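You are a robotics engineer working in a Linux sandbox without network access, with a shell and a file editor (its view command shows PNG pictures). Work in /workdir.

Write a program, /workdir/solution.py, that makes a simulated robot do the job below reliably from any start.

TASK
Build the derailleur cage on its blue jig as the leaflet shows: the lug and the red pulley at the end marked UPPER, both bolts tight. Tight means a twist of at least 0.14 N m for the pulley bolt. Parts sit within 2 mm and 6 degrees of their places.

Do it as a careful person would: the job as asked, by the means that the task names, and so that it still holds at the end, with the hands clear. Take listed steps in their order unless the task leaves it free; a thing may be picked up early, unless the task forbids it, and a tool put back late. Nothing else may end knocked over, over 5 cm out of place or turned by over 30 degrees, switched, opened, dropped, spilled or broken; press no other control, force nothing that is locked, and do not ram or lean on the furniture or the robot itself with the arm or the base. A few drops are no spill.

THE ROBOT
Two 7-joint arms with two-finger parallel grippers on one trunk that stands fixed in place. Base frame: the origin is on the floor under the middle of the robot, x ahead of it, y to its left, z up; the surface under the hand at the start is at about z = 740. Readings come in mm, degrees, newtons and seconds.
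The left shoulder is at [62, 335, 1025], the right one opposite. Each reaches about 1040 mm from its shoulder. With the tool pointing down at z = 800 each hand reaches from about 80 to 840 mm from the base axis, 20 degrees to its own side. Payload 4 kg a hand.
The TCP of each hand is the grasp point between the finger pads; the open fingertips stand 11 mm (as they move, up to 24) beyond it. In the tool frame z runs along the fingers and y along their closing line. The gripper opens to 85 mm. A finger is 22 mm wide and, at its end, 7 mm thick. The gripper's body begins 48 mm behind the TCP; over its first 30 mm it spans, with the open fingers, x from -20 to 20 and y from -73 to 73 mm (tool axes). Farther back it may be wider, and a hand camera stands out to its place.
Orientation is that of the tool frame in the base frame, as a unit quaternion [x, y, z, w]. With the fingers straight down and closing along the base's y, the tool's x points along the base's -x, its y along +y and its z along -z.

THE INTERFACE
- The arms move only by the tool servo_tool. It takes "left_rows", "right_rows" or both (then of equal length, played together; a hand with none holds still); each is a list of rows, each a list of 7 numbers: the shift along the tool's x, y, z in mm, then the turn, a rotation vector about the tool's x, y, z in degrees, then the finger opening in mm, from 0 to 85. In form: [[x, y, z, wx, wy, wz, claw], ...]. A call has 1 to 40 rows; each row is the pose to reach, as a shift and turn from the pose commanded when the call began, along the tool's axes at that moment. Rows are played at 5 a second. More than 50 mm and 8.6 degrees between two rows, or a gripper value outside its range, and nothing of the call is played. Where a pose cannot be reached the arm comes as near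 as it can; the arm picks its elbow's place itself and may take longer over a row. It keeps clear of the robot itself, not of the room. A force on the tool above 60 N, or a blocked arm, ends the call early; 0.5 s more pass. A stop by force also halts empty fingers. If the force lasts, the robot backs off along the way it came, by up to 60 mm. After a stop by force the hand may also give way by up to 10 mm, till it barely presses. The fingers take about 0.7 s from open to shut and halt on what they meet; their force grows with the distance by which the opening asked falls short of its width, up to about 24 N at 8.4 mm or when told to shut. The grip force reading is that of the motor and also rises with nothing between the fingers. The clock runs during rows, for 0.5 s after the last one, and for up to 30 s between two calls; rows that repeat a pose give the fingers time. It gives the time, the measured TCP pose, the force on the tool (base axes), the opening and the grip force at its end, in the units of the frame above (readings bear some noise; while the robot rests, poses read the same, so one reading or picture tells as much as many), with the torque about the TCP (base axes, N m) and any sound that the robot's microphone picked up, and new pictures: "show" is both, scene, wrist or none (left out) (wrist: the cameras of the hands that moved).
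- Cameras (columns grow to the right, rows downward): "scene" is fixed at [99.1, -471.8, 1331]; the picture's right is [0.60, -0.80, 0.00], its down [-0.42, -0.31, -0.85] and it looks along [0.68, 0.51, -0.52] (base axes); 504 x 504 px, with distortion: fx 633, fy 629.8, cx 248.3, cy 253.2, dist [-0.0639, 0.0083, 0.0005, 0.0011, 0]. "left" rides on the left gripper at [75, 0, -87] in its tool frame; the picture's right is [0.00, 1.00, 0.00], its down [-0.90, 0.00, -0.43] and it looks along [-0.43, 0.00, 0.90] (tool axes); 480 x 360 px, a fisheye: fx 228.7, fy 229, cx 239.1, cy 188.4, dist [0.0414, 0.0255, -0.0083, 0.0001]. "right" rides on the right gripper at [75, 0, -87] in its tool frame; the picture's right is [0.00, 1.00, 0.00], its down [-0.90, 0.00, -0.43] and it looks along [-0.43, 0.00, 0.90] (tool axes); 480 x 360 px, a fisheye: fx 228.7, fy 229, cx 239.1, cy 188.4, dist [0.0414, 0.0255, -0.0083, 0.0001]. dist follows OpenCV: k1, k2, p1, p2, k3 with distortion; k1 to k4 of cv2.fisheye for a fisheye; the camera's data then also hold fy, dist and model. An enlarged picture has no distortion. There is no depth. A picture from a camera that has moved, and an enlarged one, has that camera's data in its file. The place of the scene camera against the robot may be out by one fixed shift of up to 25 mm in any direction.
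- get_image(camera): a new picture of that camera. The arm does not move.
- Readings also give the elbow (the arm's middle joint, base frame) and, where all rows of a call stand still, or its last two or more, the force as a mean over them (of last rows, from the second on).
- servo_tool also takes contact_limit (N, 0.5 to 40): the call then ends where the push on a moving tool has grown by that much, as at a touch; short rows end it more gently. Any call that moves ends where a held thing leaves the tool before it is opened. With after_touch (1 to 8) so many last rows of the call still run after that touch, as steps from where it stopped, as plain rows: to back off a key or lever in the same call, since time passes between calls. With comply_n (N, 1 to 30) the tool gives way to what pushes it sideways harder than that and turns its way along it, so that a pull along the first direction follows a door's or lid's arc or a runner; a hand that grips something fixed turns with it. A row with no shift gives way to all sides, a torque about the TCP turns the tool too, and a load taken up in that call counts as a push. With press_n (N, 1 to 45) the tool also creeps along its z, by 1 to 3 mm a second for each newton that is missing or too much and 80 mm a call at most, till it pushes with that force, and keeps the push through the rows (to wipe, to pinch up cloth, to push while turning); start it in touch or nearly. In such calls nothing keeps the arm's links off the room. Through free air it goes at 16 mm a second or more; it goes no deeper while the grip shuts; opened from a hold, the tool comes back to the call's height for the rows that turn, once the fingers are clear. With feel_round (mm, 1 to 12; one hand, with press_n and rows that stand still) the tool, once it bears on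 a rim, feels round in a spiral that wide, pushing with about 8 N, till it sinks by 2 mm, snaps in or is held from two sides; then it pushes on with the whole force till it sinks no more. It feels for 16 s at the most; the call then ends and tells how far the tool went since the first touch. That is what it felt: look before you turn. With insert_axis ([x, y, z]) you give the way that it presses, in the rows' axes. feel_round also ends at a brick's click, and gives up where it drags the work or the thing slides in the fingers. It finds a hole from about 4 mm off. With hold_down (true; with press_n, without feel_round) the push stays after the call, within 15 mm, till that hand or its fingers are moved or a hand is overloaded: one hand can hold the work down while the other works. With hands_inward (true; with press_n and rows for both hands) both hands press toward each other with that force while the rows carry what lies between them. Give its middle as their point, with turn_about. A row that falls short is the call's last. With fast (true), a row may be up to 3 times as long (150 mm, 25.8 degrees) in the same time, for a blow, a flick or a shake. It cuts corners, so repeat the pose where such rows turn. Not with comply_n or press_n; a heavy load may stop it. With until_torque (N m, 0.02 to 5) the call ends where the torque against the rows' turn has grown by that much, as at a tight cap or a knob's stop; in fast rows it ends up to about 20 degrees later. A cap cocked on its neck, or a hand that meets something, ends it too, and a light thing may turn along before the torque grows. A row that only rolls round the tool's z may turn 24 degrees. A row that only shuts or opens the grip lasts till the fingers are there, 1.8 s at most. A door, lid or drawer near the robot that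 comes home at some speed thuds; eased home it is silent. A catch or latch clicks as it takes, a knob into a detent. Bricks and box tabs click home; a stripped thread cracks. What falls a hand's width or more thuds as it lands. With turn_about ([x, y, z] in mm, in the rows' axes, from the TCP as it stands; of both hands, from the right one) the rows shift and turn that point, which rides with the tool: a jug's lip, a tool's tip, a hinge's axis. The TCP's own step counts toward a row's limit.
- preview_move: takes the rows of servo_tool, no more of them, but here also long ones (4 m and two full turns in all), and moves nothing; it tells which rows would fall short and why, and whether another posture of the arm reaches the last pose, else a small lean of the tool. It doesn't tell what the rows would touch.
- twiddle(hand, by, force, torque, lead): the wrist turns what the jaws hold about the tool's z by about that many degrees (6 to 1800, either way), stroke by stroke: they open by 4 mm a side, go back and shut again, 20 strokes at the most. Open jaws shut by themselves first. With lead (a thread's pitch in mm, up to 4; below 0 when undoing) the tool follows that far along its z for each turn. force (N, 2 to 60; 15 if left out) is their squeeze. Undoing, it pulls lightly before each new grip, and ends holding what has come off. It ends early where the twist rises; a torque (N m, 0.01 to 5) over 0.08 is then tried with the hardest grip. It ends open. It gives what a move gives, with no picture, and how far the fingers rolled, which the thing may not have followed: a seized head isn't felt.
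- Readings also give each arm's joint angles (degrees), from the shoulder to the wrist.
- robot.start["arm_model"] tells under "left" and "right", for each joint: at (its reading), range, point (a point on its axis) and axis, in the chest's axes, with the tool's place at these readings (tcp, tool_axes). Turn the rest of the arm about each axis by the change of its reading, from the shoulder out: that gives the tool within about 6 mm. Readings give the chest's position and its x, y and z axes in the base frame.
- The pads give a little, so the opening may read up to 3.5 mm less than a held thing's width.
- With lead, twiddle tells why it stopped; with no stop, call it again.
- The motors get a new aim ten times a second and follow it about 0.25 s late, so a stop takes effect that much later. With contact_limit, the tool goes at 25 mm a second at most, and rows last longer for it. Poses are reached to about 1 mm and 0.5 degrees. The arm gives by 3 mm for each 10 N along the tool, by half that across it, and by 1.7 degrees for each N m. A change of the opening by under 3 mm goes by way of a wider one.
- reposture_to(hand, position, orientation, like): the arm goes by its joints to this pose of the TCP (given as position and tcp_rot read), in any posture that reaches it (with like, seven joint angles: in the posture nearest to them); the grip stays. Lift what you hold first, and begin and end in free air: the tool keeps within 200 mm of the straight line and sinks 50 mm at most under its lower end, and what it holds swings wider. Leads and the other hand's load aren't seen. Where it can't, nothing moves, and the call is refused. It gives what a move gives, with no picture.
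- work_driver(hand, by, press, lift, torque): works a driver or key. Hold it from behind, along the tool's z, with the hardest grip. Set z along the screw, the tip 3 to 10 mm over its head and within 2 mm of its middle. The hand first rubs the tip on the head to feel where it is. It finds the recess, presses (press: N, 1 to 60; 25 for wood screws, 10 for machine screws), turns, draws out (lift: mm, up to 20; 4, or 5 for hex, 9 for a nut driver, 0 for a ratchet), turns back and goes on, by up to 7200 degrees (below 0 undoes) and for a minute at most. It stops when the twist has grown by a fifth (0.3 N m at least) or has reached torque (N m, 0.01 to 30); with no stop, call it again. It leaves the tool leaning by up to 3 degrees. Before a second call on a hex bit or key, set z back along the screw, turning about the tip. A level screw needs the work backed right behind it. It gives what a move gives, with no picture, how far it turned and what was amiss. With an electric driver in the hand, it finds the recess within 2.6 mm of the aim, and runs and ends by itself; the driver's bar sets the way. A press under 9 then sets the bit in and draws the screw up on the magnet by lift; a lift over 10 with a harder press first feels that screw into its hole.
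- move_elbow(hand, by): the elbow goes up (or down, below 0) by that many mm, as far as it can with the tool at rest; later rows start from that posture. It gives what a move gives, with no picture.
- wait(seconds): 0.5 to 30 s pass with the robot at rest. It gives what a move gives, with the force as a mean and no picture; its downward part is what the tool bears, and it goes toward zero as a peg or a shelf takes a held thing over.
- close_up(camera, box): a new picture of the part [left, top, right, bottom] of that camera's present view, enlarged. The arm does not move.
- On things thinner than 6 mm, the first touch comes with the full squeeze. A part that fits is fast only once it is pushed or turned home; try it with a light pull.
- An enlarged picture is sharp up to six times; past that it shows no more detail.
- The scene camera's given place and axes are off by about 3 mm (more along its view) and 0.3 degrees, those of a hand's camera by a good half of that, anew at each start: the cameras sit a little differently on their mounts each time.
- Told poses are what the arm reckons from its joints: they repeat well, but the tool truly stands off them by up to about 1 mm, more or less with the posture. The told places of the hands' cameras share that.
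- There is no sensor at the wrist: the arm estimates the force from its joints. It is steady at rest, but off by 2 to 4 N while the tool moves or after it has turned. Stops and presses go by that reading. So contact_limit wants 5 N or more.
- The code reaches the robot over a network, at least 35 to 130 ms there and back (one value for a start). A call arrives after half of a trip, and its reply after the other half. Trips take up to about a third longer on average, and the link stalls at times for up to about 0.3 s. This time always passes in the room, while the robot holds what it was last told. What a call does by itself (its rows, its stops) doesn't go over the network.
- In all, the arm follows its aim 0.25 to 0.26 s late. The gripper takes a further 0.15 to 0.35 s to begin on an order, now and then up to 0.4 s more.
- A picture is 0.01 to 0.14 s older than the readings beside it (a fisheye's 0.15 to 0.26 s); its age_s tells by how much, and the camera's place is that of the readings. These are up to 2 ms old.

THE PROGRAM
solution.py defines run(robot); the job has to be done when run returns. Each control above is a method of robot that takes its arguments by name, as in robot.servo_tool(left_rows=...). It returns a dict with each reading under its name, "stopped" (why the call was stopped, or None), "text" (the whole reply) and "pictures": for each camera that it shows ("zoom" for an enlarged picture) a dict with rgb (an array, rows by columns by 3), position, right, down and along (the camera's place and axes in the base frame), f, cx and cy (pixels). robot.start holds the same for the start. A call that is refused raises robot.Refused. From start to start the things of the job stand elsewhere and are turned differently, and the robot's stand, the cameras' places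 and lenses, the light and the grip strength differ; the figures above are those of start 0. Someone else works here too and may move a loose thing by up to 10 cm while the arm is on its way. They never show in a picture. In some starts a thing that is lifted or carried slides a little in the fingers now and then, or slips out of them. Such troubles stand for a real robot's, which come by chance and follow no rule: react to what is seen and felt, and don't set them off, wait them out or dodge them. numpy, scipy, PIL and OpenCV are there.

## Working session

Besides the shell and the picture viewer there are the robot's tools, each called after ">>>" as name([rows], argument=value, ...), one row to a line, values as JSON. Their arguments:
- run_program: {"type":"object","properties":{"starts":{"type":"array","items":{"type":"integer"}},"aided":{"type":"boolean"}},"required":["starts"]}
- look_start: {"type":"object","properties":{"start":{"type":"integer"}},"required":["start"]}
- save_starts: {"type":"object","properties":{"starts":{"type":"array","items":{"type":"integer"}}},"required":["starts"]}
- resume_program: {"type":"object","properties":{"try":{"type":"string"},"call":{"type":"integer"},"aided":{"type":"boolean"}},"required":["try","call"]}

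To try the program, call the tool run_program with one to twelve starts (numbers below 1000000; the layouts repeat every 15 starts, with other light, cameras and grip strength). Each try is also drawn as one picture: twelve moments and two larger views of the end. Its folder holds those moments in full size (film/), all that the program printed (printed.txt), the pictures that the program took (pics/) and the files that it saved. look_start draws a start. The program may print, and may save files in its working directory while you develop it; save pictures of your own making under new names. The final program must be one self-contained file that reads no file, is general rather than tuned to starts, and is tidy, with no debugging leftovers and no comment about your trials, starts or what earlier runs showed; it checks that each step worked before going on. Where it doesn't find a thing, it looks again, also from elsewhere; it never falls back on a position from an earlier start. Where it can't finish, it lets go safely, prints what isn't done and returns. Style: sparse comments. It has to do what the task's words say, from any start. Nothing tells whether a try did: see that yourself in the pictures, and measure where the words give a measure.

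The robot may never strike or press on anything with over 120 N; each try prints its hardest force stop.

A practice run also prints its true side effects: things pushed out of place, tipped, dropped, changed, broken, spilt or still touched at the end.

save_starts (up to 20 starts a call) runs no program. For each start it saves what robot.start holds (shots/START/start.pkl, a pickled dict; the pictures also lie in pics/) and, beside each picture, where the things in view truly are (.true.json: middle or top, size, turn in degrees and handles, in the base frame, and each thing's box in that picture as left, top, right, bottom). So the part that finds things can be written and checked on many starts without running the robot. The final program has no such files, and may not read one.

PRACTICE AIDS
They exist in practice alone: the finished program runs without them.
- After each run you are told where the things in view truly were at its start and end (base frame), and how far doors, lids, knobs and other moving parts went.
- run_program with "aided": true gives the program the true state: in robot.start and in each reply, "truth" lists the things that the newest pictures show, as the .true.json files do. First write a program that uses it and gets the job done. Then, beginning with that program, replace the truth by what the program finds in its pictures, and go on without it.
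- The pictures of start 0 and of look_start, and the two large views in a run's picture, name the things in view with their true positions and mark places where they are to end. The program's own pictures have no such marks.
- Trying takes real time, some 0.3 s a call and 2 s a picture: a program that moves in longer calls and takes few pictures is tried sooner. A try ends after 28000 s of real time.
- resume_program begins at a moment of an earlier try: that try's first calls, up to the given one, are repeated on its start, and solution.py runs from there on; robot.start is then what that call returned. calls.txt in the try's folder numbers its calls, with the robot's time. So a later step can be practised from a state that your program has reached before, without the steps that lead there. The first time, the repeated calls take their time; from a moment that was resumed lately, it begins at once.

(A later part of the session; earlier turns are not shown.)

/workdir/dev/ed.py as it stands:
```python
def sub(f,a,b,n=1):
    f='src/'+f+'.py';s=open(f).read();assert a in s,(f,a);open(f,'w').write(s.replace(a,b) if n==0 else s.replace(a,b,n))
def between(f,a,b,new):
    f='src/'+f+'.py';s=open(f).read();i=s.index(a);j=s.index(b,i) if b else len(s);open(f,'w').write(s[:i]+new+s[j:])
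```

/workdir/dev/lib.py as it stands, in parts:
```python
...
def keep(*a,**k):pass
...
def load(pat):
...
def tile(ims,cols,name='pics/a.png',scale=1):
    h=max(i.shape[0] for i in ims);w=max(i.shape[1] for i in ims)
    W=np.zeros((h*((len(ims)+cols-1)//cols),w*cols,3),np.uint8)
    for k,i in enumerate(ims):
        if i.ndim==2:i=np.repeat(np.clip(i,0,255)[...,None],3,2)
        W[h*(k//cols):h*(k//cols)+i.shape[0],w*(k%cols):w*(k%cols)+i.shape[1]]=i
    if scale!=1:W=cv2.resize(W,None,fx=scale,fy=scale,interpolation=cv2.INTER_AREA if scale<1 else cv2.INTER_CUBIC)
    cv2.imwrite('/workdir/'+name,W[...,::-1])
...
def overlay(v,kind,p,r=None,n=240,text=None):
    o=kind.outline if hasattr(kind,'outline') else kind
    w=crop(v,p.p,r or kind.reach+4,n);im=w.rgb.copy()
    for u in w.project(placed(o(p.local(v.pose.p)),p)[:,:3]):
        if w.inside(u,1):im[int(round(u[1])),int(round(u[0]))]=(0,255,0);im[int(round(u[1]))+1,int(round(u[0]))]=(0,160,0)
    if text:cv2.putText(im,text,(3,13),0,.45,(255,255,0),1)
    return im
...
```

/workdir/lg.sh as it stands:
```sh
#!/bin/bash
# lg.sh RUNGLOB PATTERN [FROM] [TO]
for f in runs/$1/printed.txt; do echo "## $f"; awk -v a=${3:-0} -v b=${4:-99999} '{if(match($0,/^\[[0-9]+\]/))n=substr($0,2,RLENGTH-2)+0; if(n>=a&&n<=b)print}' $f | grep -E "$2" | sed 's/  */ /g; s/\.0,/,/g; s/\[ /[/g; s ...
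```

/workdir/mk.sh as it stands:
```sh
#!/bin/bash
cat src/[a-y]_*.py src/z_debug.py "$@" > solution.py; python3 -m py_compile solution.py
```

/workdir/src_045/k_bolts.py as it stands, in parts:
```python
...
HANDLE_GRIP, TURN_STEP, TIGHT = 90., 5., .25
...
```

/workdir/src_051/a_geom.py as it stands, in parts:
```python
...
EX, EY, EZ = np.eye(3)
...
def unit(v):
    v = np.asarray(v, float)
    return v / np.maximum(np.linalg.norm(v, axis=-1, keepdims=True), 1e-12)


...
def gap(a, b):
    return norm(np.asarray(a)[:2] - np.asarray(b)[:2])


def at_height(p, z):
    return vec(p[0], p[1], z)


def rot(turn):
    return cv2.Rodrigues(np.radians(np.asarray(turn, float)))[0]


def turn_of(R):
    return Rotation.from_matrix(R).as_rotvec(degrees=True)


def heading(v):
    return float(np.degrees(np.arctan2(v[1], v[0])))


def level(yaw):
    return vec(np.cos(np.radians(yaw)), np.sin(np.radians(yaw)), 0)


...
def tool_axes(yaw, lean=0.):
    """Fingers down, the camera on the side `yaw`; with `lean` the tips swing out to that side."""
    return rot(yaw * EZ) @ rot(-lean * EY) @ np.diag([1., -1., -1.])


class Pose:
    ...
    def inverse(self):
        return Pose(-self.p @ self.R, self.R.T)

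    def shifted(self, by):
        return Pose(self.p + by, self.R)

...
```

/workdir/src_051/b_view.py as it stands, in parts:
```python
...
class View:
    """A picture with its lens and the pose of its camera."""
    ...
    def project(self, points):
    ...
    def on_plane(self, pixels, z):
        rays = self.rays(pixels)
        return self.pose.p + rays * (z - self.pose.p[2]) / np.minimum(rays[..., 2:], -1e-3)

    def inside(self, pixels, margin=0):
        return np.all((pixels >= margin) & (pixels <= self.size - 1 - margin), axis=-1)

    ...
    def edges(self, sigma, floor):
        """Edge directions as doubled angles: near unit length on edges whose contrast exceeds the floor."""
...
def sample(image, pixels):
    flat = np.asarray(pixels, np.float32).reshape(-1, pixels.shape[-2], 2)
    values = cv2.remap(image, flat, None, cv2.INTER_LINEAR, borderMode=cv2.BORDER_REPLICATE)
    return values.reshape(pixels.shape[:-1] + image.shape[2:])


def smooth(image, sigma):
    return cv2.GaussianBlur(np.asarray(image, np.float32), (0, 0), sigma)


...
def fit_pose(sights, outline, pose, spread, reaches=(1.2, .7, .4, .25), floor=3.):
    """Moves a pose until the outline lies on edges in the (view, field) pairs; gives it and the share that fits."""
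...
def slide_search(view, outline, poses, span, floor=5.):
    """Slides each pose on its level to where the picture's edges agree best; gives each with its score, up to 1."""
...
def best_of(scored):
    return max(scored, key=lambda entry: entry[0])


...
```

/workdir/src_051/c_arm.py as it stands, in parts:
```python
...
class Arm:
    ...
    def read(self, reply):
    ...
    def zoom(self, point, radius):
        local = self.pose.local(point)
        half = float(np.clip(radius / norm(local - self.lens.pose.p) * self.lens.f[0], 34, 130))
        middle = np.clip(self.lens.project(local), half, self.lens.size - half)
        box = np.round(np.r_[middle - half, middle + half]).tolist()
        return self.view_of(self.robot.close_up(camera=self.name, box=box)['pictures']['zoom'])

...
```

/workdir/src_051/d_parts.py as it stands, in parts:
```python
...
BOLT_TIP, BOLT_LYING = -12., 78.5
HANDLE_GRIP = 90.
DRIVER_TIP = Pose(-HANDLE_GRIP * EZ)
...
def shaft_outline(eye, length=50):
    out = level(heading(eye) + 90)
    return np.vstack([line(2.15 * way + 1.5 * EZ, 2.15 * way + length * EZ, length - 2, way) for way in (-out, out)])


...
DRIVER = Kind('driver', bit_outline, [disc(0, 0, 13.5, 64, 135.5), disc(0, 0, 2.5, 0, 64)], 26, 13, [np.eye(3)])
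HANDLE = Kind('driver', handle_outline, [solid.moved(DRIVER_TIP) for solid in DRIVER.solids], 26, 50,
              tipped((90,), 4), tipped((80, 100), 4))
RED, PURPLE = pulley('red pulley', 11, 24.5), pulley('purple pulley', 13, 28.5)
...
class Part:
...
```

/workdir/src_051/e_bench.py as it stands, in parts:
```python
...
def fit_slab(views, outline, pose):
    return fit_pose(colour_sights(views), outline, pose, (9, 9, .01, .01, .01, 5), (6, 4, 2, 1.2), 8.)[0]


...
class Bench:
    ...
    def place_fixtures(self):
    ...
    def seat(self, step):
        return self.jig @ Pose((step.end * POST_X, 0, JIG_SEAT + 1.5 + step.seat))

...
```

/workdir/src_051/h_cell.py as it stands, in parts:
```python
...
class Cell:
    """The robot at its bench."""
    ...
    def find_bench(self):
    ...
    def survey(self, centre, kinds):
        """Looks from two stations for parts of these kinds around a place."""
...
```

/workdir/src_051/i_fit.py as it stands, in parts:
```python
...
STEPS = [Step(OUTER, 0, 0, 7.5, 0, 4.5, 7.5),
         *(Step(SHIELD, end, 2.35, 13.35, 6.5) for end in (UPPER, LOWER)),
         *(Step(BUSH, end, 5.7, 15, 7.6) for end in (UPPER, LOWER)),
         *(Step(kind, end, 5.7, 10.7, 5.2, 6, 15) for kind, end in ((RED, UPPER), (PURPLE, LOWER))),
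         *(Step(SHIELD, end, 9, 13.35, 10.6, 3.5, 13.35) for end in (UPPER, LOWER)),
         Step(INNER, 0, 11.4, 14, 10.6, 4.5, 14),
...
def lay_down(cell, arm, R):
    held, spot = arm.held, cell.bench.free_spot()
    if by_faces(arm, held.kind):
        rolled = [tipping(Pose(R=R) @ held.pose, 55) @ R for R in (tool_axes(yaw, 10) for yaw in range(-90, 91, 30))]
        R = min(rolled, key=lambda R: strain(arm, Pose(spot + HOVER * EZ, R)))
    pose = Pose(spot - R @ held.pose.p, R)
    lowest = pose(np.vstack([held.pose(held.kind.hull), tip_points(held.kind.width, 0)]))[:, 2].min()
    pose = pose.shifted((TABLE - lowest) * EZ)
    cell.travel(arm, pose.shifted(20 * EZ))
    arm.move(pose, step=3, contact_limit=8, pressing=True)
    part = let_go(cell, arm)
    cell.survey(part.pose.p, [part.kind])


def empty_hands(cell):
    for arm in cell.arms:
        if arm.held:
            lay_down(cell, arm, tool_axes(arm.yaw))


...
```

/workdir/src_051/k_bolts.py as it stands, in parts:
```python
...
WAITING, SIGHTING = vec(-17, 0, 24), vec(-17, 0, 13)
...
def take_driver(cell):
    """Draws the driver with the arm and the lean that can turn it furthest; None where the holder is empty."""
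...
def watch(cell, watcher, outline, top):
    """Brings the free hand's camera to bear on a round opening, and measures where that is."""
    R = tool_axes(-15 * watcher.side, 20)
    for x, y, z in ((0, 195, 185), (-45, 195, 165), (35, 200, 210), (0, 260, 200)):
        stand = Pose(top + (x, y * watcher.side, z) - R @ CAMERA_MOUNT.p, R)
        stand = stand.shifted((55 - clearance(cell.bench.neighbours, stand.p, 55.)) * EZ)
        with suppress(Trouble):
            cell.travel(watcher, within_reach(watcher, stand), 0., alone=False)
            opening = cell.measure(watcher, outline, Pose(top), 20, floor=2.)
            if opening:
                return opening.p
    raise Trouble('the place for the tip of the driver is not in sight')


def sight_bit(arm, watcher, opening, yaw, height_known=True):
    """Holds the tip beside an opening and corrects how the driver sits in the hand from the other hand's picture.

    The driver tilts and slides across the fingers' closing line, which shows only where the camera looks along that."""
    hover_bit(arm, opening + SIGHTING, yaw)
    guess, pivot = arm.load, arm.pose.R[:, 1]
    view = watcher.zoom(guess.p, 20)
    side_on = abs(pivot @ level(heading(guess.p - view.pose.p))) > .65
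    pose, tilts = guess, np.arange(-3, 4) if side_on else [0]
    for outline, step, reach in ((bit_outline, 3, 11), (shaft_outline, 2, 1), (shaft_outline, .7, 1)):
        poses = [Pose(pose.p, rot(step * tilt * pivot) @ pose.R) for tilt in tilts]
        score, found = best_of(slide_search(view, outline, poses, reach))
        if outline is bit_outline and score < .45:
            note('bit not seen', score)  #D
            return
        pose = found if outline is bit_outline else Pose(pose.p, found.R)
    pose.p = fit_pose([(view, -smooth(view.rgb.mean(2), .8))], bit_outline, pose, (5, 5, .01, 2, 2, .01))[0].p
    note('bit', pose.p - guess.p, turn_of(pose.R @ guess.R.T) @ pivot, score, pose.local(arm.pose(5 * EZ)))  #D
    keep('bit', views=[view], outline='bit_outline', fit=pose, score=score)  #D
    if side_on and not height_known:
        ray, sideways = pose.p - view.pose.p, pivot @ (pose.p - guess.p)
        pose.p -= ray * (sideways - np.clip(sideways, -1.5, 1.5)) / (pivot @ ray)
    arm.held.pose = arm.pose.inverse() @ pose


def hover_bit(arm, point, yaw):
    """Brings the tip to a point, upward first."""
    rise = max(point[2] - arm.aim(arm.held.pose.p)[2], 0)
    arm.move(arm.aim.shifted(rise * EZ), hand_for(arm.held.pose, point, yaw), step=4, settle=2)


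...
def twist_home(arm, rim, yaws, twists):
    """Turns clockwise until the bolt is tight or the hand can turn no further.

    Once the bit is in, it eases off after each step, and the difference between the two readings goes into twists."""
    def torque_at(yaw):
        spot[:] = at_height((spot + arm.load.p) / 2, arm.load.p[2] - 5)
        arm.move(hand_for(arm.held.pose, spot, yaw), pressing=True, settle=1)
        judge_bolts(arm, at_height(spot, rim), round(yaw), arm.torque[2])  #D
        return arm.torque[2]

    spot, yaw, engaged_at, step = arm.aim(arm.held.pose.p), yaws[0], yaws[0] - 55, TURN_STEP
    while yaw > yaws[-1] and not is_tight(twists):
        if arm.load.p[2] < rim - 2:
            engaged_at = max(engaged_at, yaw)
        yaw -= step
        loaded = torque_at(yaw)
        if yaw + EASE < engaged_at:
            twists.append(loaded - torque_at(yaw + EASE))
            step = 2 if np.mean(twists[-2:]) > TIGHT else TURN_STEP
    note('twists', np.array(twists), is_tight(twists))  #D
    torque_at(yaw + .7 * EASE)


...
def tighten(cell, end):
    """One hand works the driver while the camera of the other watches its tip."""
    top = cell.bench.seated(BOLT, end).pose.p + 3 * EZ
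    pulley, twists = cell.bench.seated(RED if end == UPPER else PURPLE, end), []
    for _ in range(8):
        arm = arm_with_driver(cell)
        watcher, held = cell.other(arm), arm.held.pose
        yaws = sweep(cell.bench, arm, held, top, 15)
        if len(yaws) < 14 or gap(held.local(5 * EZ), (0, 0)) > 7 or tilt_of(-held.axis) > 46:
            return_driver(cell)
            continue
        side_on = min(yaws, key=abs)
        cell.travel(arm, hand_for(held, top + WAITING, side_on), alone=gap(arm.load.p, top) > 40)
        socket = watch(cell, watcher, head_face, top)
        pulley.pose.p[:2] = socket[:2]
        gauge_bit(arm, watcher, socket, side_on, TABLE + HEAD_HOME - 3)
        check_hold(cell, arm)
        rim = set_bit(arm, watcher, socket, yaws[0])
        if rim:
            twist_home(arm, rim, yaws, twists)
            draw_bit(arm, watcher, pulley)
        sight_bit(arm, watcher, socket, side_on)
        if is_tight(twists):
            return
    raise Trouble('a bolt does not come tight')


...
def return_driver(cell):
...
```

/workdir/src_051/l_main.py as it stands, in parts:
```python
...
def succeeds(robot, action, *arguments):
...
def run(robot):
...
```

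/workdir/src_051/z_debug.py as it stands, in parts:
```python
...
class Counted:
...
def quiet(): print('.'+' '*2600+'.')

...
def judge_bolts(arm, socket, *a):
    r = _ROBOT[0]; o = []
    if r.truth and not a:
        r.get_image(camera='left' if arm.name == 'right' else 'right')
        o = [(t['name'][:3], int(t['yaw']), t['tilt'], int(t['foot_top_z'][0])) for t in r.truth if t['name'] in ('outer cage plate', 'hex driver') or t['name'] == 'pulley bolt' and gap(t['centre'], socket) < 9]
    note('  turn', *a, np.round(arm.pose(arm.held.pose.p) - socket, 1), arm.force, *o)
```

```bash
cd /workdir && python3 - <<'E'
exec(open('dev/ed.py').read())
between('k_bolts','def sight_bit(','def hover_bit(','''def find_bit(view, guess, pivot):
    """The driver's pose, with its tip on the level of the guess at the end of the longest bar as wide as the shaft."""
    across, field = level(heading(guess.p - view.pose.p) + 90), view.edges(2., 1.5)
    heights, offsets, bars = np.arange(70, -25, -1.), np.arange(-30, 30, SHAFT_RADIUS / 8), []
    for tilt in np.arange(-20, 20, .5):
        R = rot(tilt * pivot) @ guess.R
        pixels = view.project(guess.p + heights[:, None, None] * R[:, 2] + offsets[:, None] * across)
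        x, y = unit(pixels[0] - pixels[-1]).T
        edge = (sample(field, pixels) * np.c_[y * y - x * x, -2 * x * y]).sum(2)
        pixels = pixels[:, 8:-8]
        lengths = ((np.minimum(edge[:, :-16], edge[:, 16:]) - .25) * view.inside(pixels)).cumsum(0)
        bars.append((lengths.max(), Pose(view.on_plane(pixels.reshape(-1, 2)[lengths.argmax()], guess.p[2]), R)))
    length, pose = best_of(bars)
    score, pose = slide_search(view, bit_outline, [pose], 2, 2.)[0]
    pose.p = fit_pose([(view, -smooth(view.rgb.mean(2), .8))], bit_outline, pose, (5, 5, .01, 2, 2, .01))[0].p
    note('bit', pose.p - guess.p, turn_of(pose.R @ guess.R.T) @ pivot, score, float(length))  #D
    keep('bit', views=[view], outline='bit_outline', fit=pose, score=score, guess=guess, pivot=pivot)  #D
    return pose if length > 7 and score > .45 else None


def sight_bit(arm, watcher, opening, yaw, height_known=True):
    """Holds the tip beside an opening and corrects how the driver sits in the hand from the other hand's picture.

    The driver tilts and slides across the fingers' closing line, which shows only to a camera looking along that."""
    hover_bit(arm, opening + SIGHTING, yaw)
    guess, pivot = arm.load, arm.pose.R[:, 1]
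    view = watcher.zoom(guess.p, 20)
    ahead = level(heading(guess.p - view.pose.p))
    side_on = abs(pivot @ ahead) > .65
    pose = find_bit(view, guess, pivot if side_on else ahead)
    if pose is None:
        note('bit not seen')  #D
        return
    if side_on and not height_known:
        ray, sideways = pose.p - view.pose.p, pivot @ (pose.p - guess.p)
        pose.p -= ray * (sideways - np.clip(sideways, -1.5, 1.5)) / (pivot @ ray)
    arm.held.pose = arm.pose.inverse() @ Pose(pose.p, pose.R if side_on else guess.R)


''')
sub('d_parts','HANDLE_GRIP = 90.','HANDLE_GRIP, SHAFT_RADIUS = 90., 2.15')
E
grep -n "shaft_outline\|def hover_bit" src/*.py; cat dev/ed.py
cat > dev/t21.py <<'E'
exec(open('dev/lib.py').read())
import json,time
from multiprocessing import Pool
cv2.setNumThreads(1)
L=[]
def note(*a):L.append(a)
def one(run):
    out=[]
    for d in load(run):
        if d['tag']!='bit':continue
        v,f=d['views'][0],d['fit']
        g=Pose(v.on_plane(v.size/2,f.p[2]))
        t=time.time();p=find_bit(v,g,level(heading(g.p-v.pose.p)));t=time.time()-t
        a=L[-1];q=p or Pose(g.p+a[1])
        out.append((run,d['n'],round(gap(q.p,f.p),1),round(d['score'],2),round(a[3],2),round(a[4]),round(a[2],1),round(t,1),overlay(v,bit_outline,q,r=25,n=200,text=f"{run[-2:]} {d['n']} {a[3]:.2f} {a[4]:.0f}")))
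    return out
runs=[r.split('/')[-1] for p in sys.argv[1:] for r in sorted(glob.glob('runs/'+p))]
R=sum(Pool(4).map(one,runs),[])
print(len(R),'time',np.mean([r[7] for r in R]),'len',np.percentile([r[5] for r in R],[0,2,10,50]),'score',np.percentile([r[4] for r in R],[0,2,10,50]),'gap',np.percentile([r[2] for r in R],[50,90,95]))
bad=[r for r in R if r[2]>.5 or r[4]<.55 or r[5]<14]
for r in bad:print(r[:8])
if bad:tile([r[8] for r in bad[:24]],8)
E
nproc; python3 dev/t21.py '048_*' '049_*' '051_*'
```

```text
src/d_parts.py:65:def shaft_outline(eye, length=50):
src/d_parts.py:71:    return np.vstack([shaft_outline(eye, 14), arc((0, 0, 0), 2.1, 14, heading(eye) - 50, heading(eye) + 50)])
src/d_parts.py:78:    return np.vstack([*flanks, *ends, placed(shaft_outline(eye, 36)[::5], DRIVER_TIP)])
src/k_bolts.py:178:def hover_bit(arm, point, yaw):
def sub(f,a,b,n=1):
    f='src/'+f+'.py';s=open(f).read();assert a in s,(f,a);open(f,'w').write(s.replace(a,b) if n==0 else s.replace(a,b,n))
def between(f,a,b,new):
    f='src/'+f+'.py';s=open(f).read();i=s.index(a);j=s.index(b,i) if b else len(s);open(f,'w').write(s[:i]+new+s[j:])
2
198 time 0.4434343434343434 len [15. 18. 22. 27.] score [0.16 0.37 0.65 0.85] gap [0.   6.03 8.43]
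('048_start72', 383, 1.6, 0.94, 0.49, 34, np.float64(0.5), 0.6)
('048_start72', 418, 7.0, 0.53, 0.65, 28, np.float64(0.0), 0.4)
('048_start72', 423, 4.5, 0.81, 0.62, 23, np.float64(0.5), 0.4)
('048_start72', 486, 6.1, 0.95, 0.94, 32, np.float64(0.0), 0.5)
('048_start72', 508, 4.8, 0.45, 0.62, 24, np.float64(-0.5), 0.6)
('048_start72', 513, 5.1, 0.73, 0.73, 25, np.float64(-0.5), 0.7)
('048_start72', 578, 4.3, 0.86, 0.44, 26, np.float64(-1.0), 0.5)
('048_start72', 582, 4.2, 0.56, 0.65, 26, np.float64(0.0), 0.5)
('048_start72', 587, 12.7, 0.48, 0.64, 23, np.float64(0.5), 0.5)
('048_start73', 530, 6.0, 0.79, 0.58, 29, np.float64(-1.0), 0.4)
('048_start74', 690, 8.3, 0.87, 0.47, 30, np.float64(0.5), 0.4)
('048_start74', 760, 7.6, 0.5, 0.67, 31, np.float64(-5.0), 0.4)
('049_start75', 505, 13.3, 0.74, 0.44, 16, np.float64(2.0), 0.5)
('049_start76', 744, 20.7, 0.36, 0.41, 15, np.float64(-0.5), 0.4)
('049_start76', 748, 4.0, 0.51, 0.54, 17, np.float64(1.5), 0.5)
('049_start79', 540, 3.3, 0.59, 0.37, 18, np.float64(0.0), 0.7)
('049_start81', 515, 8.3, 0.56, 0.54, 20, np.float64(-0.5), 0.5)
('049_start85', 462, 8.3, 0.69, 0.36, 25, np.float64(-0.5), 0.5)
('051_start88', 440, 9.2, 0.96, 0.89, 35, np.float64(-10.0), 0.5)
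('051_start88', 474, 5.2, 0.73, 0.52, 22, np.float64(0.0), 0.5)
('051_start89', 565, 7.9, 0.57, 0.69, 20, np.float64(-0.5), 0.4)
('051_start90', 603, 6.1, 0.59, 0.69, 27, np.float64(0.0), 0.4)
('051_start91', 502, 24.0, 0.54, 0.51, 25, np.float64(-0.5), 0.3)
('051_start92', 466, 9.2, 0.58, 0.66, 28, np.float64(-0.5), 0.6)
('051_start92', 470, 20.1, 0.73, 0.16, 22, np.float64(0.0), 0.5)
('051_start92', 511, 3.0, 0.76, 0.66, 20, np.float64(-1.5), 0.5)
('051_start93', 421, 21.5, 0.45, 0.24, 32, np.float64(11.5), 0.4)
('051_start94', 620, 6.7, 0.47, 0.84, 27, np.float64(-10.5), 0.5)
('051_start94', 656, 21.1, 0.77, 0.23, 28, np.float64(-11.5), 0.5)
('051_start95', 589, 8.1, 0.54, 0.62, 26, np.float64(0.0), 0.4)
('051_start99', 445, 10.5, 0.58, 0.48, 21, np.float64(-1.5), 0.2)
```

View /workdir/pics/a.png

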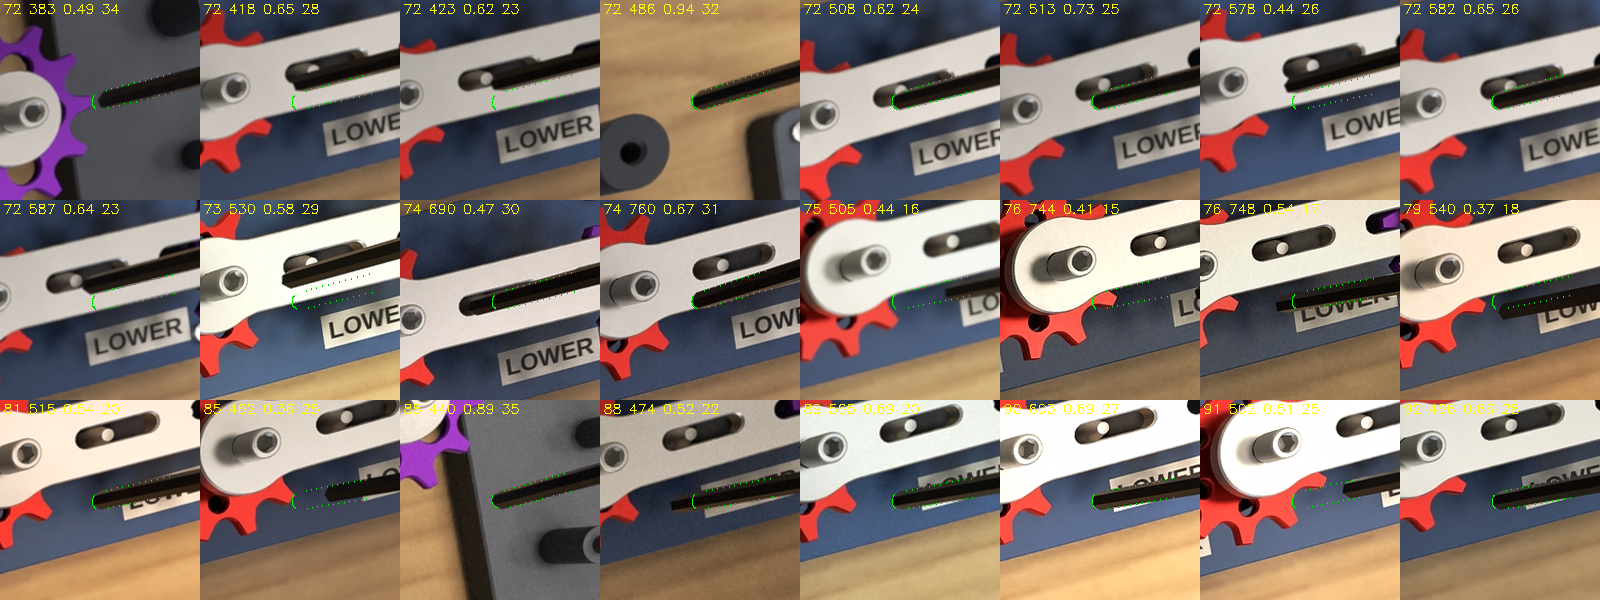

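```bash
cd /workdir && python3 - <<'E'
exec(open('dev/ed.py').read())
between('k_bolts','def find_bit(','def sight_bit(','''def find_bit(view, guess, pivot):
    """The driver's pose, with its tip on the level of the guess at the end of the longest dark bar; or None."""
    across, rgb = level(heading(guess.p - view.pose.p) + 90), smooth(view.rgb, 1.2)
    light = np.log(np.maximum(rgb[..., 2], rgb[..., 0] - 45) + 8)
    heights, offsets, bars = np.arange(70, -25, -.8), np.arange(-30, 30, .25), []
    black = np.percentile(light, 1)
    for tilt in np.arange(-20, 20, .5):
        R = rot(tilt * pivot) @ guess.R
        pixels = view.project(guess.p + heights[:, None, None] * R[:, 2] + offsets[:, None] * across)
        strip = sample(light, pixels)
        core = cv2.dilate(strip, np.ones((1, 15), np.uint8))
        flanks = sum(np.clip(np.roll(strip, side, 1) - core, 0, .5) for side in (-11, 11))
        lengths = ((flanks - .15 - np.clip(core - black - .6, 0, .3)) * view.inside(pixels)).cumsum(0)
        bars.append((lengths.max(), Pose(view.on_plane(pixels.reshape(-1, 2)[lengths.argmax()], guess.p[2]), R)))
    length, pose = best_of(bars)
    pose, share = fit_pose([(view, -40 * light)], bit_outline, pose, (5, 5, .01, .01, .01, .01), (1.6, 1., .5, .3))
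    note('bit', pose.p - guess.p, turn_of(pose.R @ guess.R.T) @ pivot, share, float(length))  #D
    keep('bit', views=[view], outline='bit_outline', fit=pose, score=share, guess=guess, pivot=pivot)  #D
    return pose if length > 7 and share > .4 else None


''')
E
sed -i 's/for r in bad:print(r\[:8\])/print([(r[0][-2:],r[1],r[2]) for r in bad])/; s/r\[2\]>.5 or/r[2]>.4 or/; s/bad\[:24\]/bad[:40]/; s/n=200/n=160/; s/\],8)/],10)/' dev/t21.py; python3 dev/t21.py '048_*' '049_*' '051_*'
```

```text
198 time 0.48434343434343435 len [17.   19.88 29.   37.  ] score [0.37 0.55 0.66 0.7 ] gap [0.2  4.34 7.71]
[('72', 418, 2.9), ('72', 423, 1.8), ('72', 486, 6.3), ('72', 508, 4.9), ('72', 513, 5.1), ('72', 582, 4.1), ('72', 587, 9.4), ('72', 628, 0.6), ('72', 639, 7.7), ('74', 760, 7.7), ('75', 479, 0.5), ('75', 483, 0.3), ('75', 505, 14.4), ('76', 744, 6.7), ('80', 698, 8.9), ('81', 515, 8.1), ('88', 440, 9.0), ('89', 565, 7.6), ('90', 603, 5.9), ('91', 502, 11.5), ('92', 466, 9.0), ('92', 511, 3.3), ('93', 421, 12.6), ('94', 620, 6.7), ('95', 589, 7.8), ('97', 580, 7.3), ('99', 445, 11.9)]
```

View /workdir/pics/a.png

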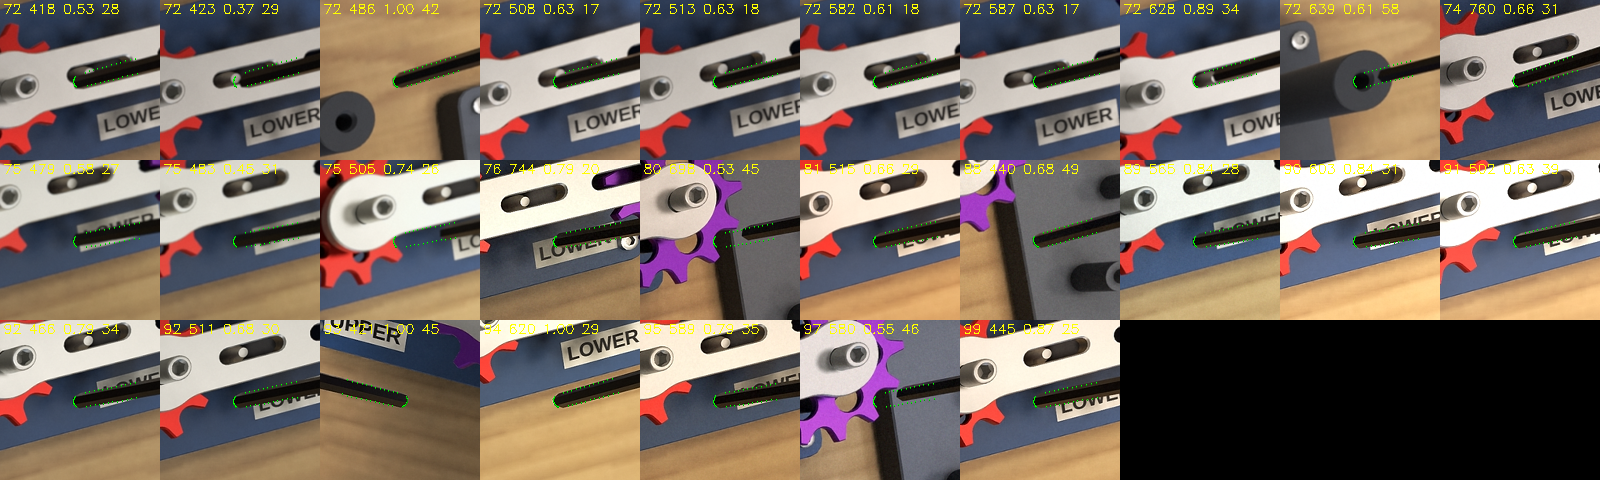

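```bash
cd /workdir && python3 - <<'E'
exec(open('dev/ed.py').read())
between('k_bolts','        core = cv2.dilate(strip','        bars.append(','''        core, mean = cv2.dilate(strip, np.ones((1, 15), np.uint8)), cv2.blur(strip, (13, 1))
        flanks = sum(np.clip(np.roll(strip, side, 1) - core, 0, .5) for side in (-11, 11))
        breaks = np.clip(mean - black - .5, 0, 1) + 5 * np.maximum(mean - np.roll(mean, 2, 0) - .25, 0)
        lengths = ((flanks - .15 - breaks) * view.inside(pixels)).cumsum(0)
''')
sub('k_bolts','''    pose, share = fit_pose([(view, -40 * light)], bit_outline, pose, (5, 5, .01, .01, .01, .01), (1.6, 1., .5, .3))''',
'''    pose, share = fit_pose([(view, -rgb.mean(2))], bit_outline, pose, (5, 5, .01, .01, .01, .01), (1.6, 1, .5, .3), 2)''')
E
python3 dev/t21.py '048_*' '049_*' '051_*'
```

```text
198 time 0.49141414141414147 len [33. 34. 40. 46.] score [0.61 0.66 0.76 0.95] gap [0.   1.13 6.92]
[('72', 418, 3.3), ('72', 486, 6.1), ('72', 508, 4.9), ('72', 513, 5.1), ('72', 582, 4.2), ('72', 587, 9.4), ('72', 628, 6.6), ('74', 760, 7.6), ('76', 744, 6.5), ('81', 515, 8.3), ('88', 440, 9.2), ('89', 565, 7.9), ('90', 603, 6.2), ('91', 502, 11.7), ('92', 466, 9.2), ('92', 511, 3.4), ('93', 421, 12.6), ('94', 620, 6.8), ('95', 589, 8.1), ('99', 445, 11.7)]
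```

View /workdir/pics/a.png

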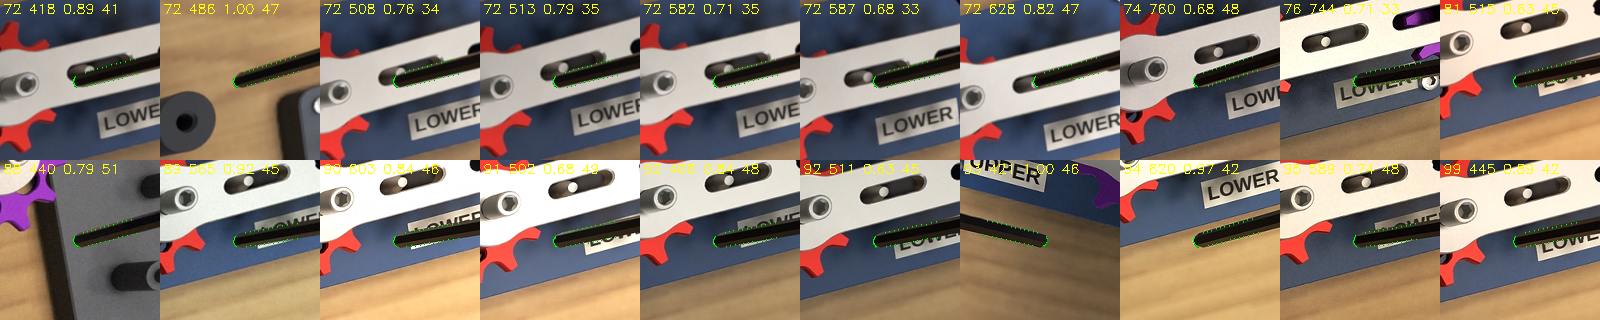

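```bash
cd /workdir && python3 - <<'E'
exec(open('dev/ed.py').read())
sub('d_parts','HANDLE_GRIP, SHAFT_RADIUS = 90., 2.15','HANDLE_GRIP = 90.')
sub('d_parts','def shaft_outline(eye, length=50):','def shaft_outline(eye, length):')
sub('k_bolts','length > 7 and','length > 12 and')
sub('k_bolts','''        spot[:] = at_height((spot + arm.load.p) / 2, arm.load.p[2] - 5)
''','''        spot = at_height((socket + arm.load.p) / 2, max(arm.load.p[2] - 5, rim - 8.5))
''')
sub('k_bolts','judge_bolts(arm, at_height(spot, rim)','judge_bolts(arm, at_height(socket, rim)')
sub('k_bolts','    spot, yaw, engaged_at, step = arm.aim','    socket, yaw, engaged_at, step = arm.aim')
E
cat > dev/t22.py <<'E'
exec(open('dev/lib.py').read())
import json
ims=[]
for n in (471,477,502,547,553,567,621,551,475):
    b=f'runs/051_start93/pics/{n}_zoom';j=json.load(open(b+'.json'));j['rgb']=cv2.imread(b+'.png')[...,::-1].copy()
    v=View(j);g=Pose(v.on_plane(v.size/2,807));p=find_bit(v,g,level(heading(g.p-v.pose.p)))
    ims.append(overlay(v,bit_outline,p or g,r=25,n=170,text=f'{n} {p is not None}'))
tile(ims,9)
E
python3 dev/t22.py
```

```text
[0] bit [-22.39  -5.87  -0.  ] 10.5 1.0 45.73
[0] bit [-14.98  -1.17  -0.  ] 1.5 1.0 51.58
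[0] bit [ -5.3  -11.77  -0.  ] 1.0 0.76 51.87
[0] bit [-29.76  -0.57   0.  ] 13.5 0.58 37.06
[0] bit [-28.06   4.43   0.  ] 19.5 0.03 22.0
[0] bit [-27.52   3.02  -0.  ] 19.5 0.03 22.83
[0] bit [-27.7    3.73   0.  ] 19.5 0.03 21.12
[0] bit [-25.52 -18.94   0.  ] -4.0 0.0 26.53
[0] bit [-26.69 -19.34   0.  ] -0.5 0.0 27.78
```

View /workdir/pics/a.png

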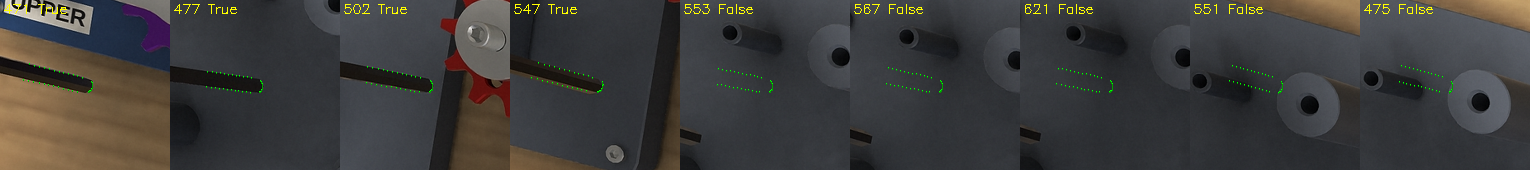

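```bash
cd /workdir && python3 - <<'E'
exec(open('dev/ed.py').read())
sub('k_bolts','''np.arange(70, -25, -.8), np.arange(-30, 30, .25), []''','''np.arange(20, 115, .8), np.arange(-22, 22, .25), []''')
sub('k_bolts','''    heights, offsets, bars =''','''    depths, offsets, bars =''')
sub('k_bolts','''guess.p + heights[:, None, None] * R[:, 2] + offsets''','''guess(HANDLE_GRIP * EZ) - depths[:, None, None] * R[:, 2] + offsets''')
sub('k_bolts','np.arange(-20, 20, .5):','np.arange(-22, 22, .5):')
E
python3 dev/t22.py;python3 dev/t21.py '048_*' '049_*' '051_*'; sed -n '/^def find_bit/,/^def hover_bit/p;/^def twist_home/,/^def draw_bit/p' src/k_bolts.py
```

```text
[0] bit [-22.39  -5.87  -0.  ] 10.5 1.0 45.7
[0] bit [-15.03  -1.17  -0.  ] 2.0 1.0 51.47
[0] bit [ -5.3  -11.77  -0.  ] 1.0 0.82 51.85
[0] bit [-29.92  -0.51   0.  ] 14.5 0.61 32.88
[0] bit [-21.12  19.77  -0.  ] 11.0 0.45 15.56
[0] bit [-21.4   17.68  -0.  ] 11.5 0.68 17.75
[0] bit [-20.74  18.1   -0.  ] 10.5 0.53 19.14
[0] bit [-13.47 -18.96   0.  ] -2.5 0.18 23.13
[0] bit [-34.03  23.33   0.  ] 8.5 0.32 17.3
198 time 0.4505050505050506 len [32.   33.94 40.   46.  ] score [0.61 0.66 0.76 0.95] gap [0.   1.13 6.82]
[('72', 418, 3.3), ('72', 486, 6.1), ('72', 508, 4.9), ('72', 513, 5.1), ('72', 582, 4.2), ('72', 587, 9.4), ('72', 628, 6.6), ('74', 760, 7.5), ('76', 744, 6.5), ('81', 515, 8.3), ('88', 440, 9.2), ('89', 565, 7.9), ('90', 603, 6.2), ('91', 502, 11.7), ('92', 466, 9.2), ('92', 511, 3.4), ('93', 421, 12.6), ('94', 620, 6.7), ('95', 589, 8.1), ('99', 445, 11.7)]
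def find_bit(view, guess, pivot):
    """The driver's pose, with its tip on the level of the guess at the end of the longest dark bar; or None."""
    across, rgb = level(heading(guess.p - view.pose.p) + 90), smooth(view.rgb, 1.2)
    light = np.log(np.maximum(rgb[..., 2], rgb[..., 0] - 45) + 8)
    depths, offsets, bars = np.arange(20, 115, .8), np.arange(-22, 22, .25), []
    black = np.percentile(light, 1)
    for tilt in np.arange(-22, 22, .5):
        R = rot(tilt * pivot) @ guess.R
        pixels = view.project(guess(HANDLE_GRIP * EZ) - depths[:, None, None] * R[:, 2] + offsets[:, None] * across)
        strip = sample(light, pixels)
        core, mean = cv2.dilate(strip, np.ones((1, 15), np.uint8)), cv2.blur(strip, (13, 1))
        flanks = sum(np.clip(np.roll(strip, side, 1) - core, 0, .5) for side in (-11, 11))
        breaks = np.clip(mean - black - .5, 0, 1) + 5 * np.maximum(mean - np.roll(mean, 2, 0) - .25, 0)
        lengths = ((flanks - .15 - breaks) * view.inside(pixels)).cumsum(0)
        bars.append((lengths.max(), Pose(view.on_plane(pixels.reshape(-1, 2)[lengths.argmax()], guess.p[2]), R)))
    length, pose = best_of(bars)
    pose, share = fit_pose([(view, -rgb.mean(2))], bit_outline, pose, (5, 5, .01, .01, .01, .01), (1.6, 1, .5, .3), 2)
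    note('bit', pose.p - guess.p, turn_of(pose.R @ guess.R.T) @ pivot, share, float(length))  #D
    keep('bit', views=[view], outline='bit_outline', fit=pose, score=share, guess=guess, pivot=pivot)  #D
    return pose if length > 12 and share > .4 else None


def sight_bit(arm, watcher, opening, yaw, height_known=True):
    """Holds the tip beside an opening and corrects how the driver sits in the hand from the other hand's picture.

    The driver tilts and slides across the fingers' closing line, which shows only to a camera looking along that."""
    hover_bit(arm, opening + SIGHTING, yaw)
    guess, pivot = arm.load, arm.pose.R[:, 1]
    view = watcher.zoom(guess.p, 20)
    ahead = level(heading(guess.p - view.pose.p))
    side_on = abs(pivot @ ahead) > .65
    pose = find_bit(view, guess, pivot if side_on else ahead)
    if pose is None:
        note('bit not seen')  #D
        return
    if side_on and not height_known:
        ray, sideways = pose.p - view.pose.p, pivot @ (pose.p - guess.p)
        pose.p -= ray * (sideways - np.clip(sideways, -1.5, 1.5)) / (pivot @ ray)
    arm.held.pose = arm.pose.inverse() @ Pose(pose.p, pose.R if side_on else guess.R)


def hover_bit(arm, point, yaw):
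def twist_home(arm, rim, yaws, twists):
    """Turns clockwise until the bolt is tight or the hand can turn no further.

    Once the bit is in, it eases off after each step, and the difference between the two readings goes into twists."""
    def torque_at(yaw):
        spot = at_height((socket + arm.load.p) / 2, max(arm.load.p[2] - 5, rim - 8.5))
        arm.move(hand_for(arm.held.pose, spot, yaw), pressing=True, settle=1)
        judge_bolts(arm, at_height(socket, rim), round(yaw), arm.torque[2])  #D
        return arm.torque[2]

    socket, yaw, engaged_at, step = arm.aim(arm.held.pose.p), yaws[0], yaws[0] - 55, TURN_STEP
    while yaw > yaws[-1] and not is_tight(twists):
        if arm.load.p[2] < rim - 2:
            engaged_at = max(engaged_at, yaw)
        yaw -= step
        loaded = torque_at(yaw)
        if yaw + EASE < engaged_at:
            twists.append(loaded - torque_at(yaw + EASE))
            step = 2 if np.mean(twists[-2:]) > TIGHT else TURN_STEP
    note('twists', np.array(twists), is_tight(twists))  #D
    torque_at(yaw + .7 * EASE)


def draw_bit(arm, watcher, pulley):
```

```bash
cd /workdir && for s in 91 92 95 96; do echo "## $s"; grep -B1 '=====' runs/051_start$s/printed.txt | grep inspect | sed 's/  */ /g' | cut -c1-70 | awk '{printf "%s | ", $0}' | sed 's/inspect //g'; echo; done; ./lg.sh 051_start97 'plan\|inspect\|Setback\|seen\|drag\|grip' 318 445 | cut -c1-150;  ./lg.sh 051_start95 . 425 475 | cut -c1-150
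```

```text
## 91
[63] outer plate [-0.6 0.26 0.41] 0.0 0.81 | [83] dust shield [ 0.32 -0.14 -0.09] 0.0 0.72 | [103] dust shield [-0.03 -0.31 -0.67] 0.0 0.74 | [123] bush [ 0.34 -0.18 0.77] 0.0 0.74 | [143] bush [ 0.51 -0.16 1.15] 0.0 0.78 | [167] red pulley [ 0.18 -0.1 1.75] 0.0 0.87 | [190] purple pulley [ 0.02 -0.43 1.69] 0.0 0.85 | [213] dust shield [-0.41 0.22 -0.29] 0.0 0.72 | [250] dust shield [0.01 0.53 0.55] 0.0 0.84 | [294] inner plate [0.15 0.06 0.77] 0.0 0.8 | [325] bolt head [ 1.08 -0.43 2.18] 0.0 0.74 | [356] bolt head [ 0.43 0.11 -4.79] 0.0 0.66 | [387] bolt head [ 0.22 -0.26 1.97] 0.0 0.77 | [420] bolt head [-0.81 0.17 -4.65] 0.0 0.7 | 
## 92
[63] outer plate [-0.88 0.7 1.32] 0.0 0.85 | [83] dust shield [-0.07 0.32 0.44] 0.0 0.78 | [103] dust shield [ 0.51 -0.5 0.77] 0.0 0.76 | [123] bush [0.11 0.06 0.94] 0.0 0.74 | [143] bush [0.38 0.14 1.7 ] 0.0 0.76 | [175] red pulley [0.12 0.25 2.27] 0.0 0.87 | [198] purple pulley [-0.35 0.03 1.74] 0.0 0.83 | [221] dust shield [0.64 0.02 2.43] 0.0 0.72 | [244] dust shield [ 0.84 -0.08 0.98] 0.0 0.93 | [287] inner plate [ 0.22 -0.75 0.36] 0.0 0.8 | [324] bolt head [-0.48 -0.26 2.28] 0.0 0.69 | [355] bolt head [ 1.14 0.32 -4.42] 0.0 0.67 | [380] bolt head [ 0.17 -0.7 0.04] 0.0 0.65 | [411] bolt head [ 0.11 -0.4 -4.9 ] 0.0 0.7 | 
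## 95
[63] outer plate [ 0.08 0.2 -0.05] 0.0 0.83 | [83] dust shield [-0.02 -0.1 -0.12] 0.0 0.72 | [103] dust shield [ 0.34 0.09 -0.48] 0.0 0.74 | [123] bush [ 0.33 -0.22 1.09] 0.0 0.75 | [143] bush [ 0.05 -0.05 1.04] 0.0 0.78 | [167] red pulley [0.1 0.01 1.75] 0.0 0.89 | [190] purple pulley [0.35 0.39 1.32] 0.0 0.85 | [213] dust shield [0.28 0.21 1.33] 0.0 0.72 | [292] dust shield [-0.19 0.05 -0.28] 0.0 0.93 | [319] inner plate [ 0.43 -0.21 0.69] 0.0 0.79 | [356] bolt head [-0.79 0.15 0.78] 0.0 0.73 | [387] bolt head [ 0.86 0.66 -5.16] 0.0 0.67 | [502] bolt head [-0.31 -0.42 -0.65] 0.0 0.63 | [533] bolt head [-0.78 -0.1 -4.78] 0.0 0.72 | 
## 96
[63] outer plate [-0.48 0.33 0.22] 0.0 0.74 | [83] dust shield [ 0.06 -0.18 -0.2 ] 0.0 0.69 | [103] dust shield [0.34 0.65 1.28] 0.0 0.72 | [123] bush [ 0.62 -0.02 0.49] 0.0 0.78 | [143] bush [0.28 0.38 0.96] 0.0 0.76 | [167] red pulley [0.54 0.38 1.45] 0.0 0.9 | [190] purple pulley [0.99 0.44 0.87] 0.0 0.86 | [213] dust shield [0.33 0.11 0.73] 0.0 0.72 | [273] dust shield [ 1.31 -0.18 1.13] 0.0 0.93 | [300] inner plate [ 0.03 -0.04 0.46] 0.0 0.83 | [323] bolt head [ 0.67 -0.62 1.15] 0.0 0.69 | [354] bolt head [ 0.87 -0.6 -6.42] 0.0 0.64 | [448] bolt head [ 1.02 -0.09 0.29] 0.0 0.66 | [480] bolt head [ 0.2 0.74 -4.79] 0.0 0.67 | 
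## runs/051_start97/printed.txt
## runs/051_start95/printed.txt
[425] stopped in row 6 (right hand): touch
[425] lowered 5 [0.11 -0.97 24.67] (20.5 25.2 20.3) [-0.1 -0.5 -0.1] 8.0
[428] lowered 6 [-0.89 1.18 24.61] (20.5 25.2 20.3) [-2.8 -0.9 6.1] 8.0
[431] in hand [12.35 1.11 25.21] [4.38 0.59 1.59] 0.06 0.48
[433] stopped in row 12 (right hand): touch
[433] gauged 0.61 [-0.6 -1.1 1.1]
[436] stopped in row 6 (right hand): touch
[436] lowered 7 [1.63 -0.38 25. ] (20.5 25.2 20.3) [0.5 1.2 0.4] 8.0
[439] stopped in row 6 (right hand): touch
[439] lowered 8 [2.69 1.68 25.19] (20.5 25.2 20.3) [-0.7 -1. 0.1] 8.0
[442] lowered 9 [-1.53 -0.97 20.14] (20.5 25.2 20.3) [0. -0.5 1.2] 8.0
[448] inspect bolt head [0.65 -0.23 -11.49] 0.0 0.85
Setback: the bolt at LOWER did not reach its seat.
[452] inspect bolt head [-0.09 -0.18 -11.07] 0.0 0.84
[456] inspect bolt head [0.97 1.14 0.14] 0.0 0.74
```

```bash
cd /workdir && python3 - <<'E'
exec(open('dev/ed.py').read())
sub('l_main','''        return_driver(cell)
    empty_hands''','''        with suppress(Trouble):
            return_driver(cell)
    empty_hands''')
sub('i_fit','''            lay_down(cell, arm, tool_axes(arm.yaw))''','''            lay_down(cell, arm, tool_axes(-60 * arm.side, 50) if arm.held.kind is DRIVER else tool_axes(arm.yaw))''')
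sub('i_fit','''    cell.survey(part.pose.p, [part.kind])
''','''    cell.survey(part.pose.p, [HANDLE if part.kind is DRIVER else part.kind])
''')
E
cat > dev/e24.py <<'E'
def run(robot):
    robot=Counted(robot);cell=Cell(robot);cell.find_bench();B=cell.bench
    B.parts_tray = fit_slab(cell.survey(B.parts_tray((30, 15, 0)), [PURPLE]), tray_outline, B.parts_tray);B.place_fixtures()
    for st in STEPS[10:]:B.fitted[st]=Part(st.kind,B.seat(st))
    arm=take_driver(cell)
    h=arm.held.pose;g=Pose(h(HANDLE_GRIP*EZ))
    arm.held.pose=g@Pose(R=rot(12*arm.side*EY))@g.inverse()@h.shifted(6*EZ)
    print(succeeds(robot,return_driver,cell))
    arm=take_driver(cell)
    empty_hands(cell)
    quiet()
_run=run
def run(robot):
    try:_run(robot)
    except Exception:
        import traceback;print(traceback.format_exc());quiet()
E
./mk.sh dev/e24.py
```

```text
(no output)
```

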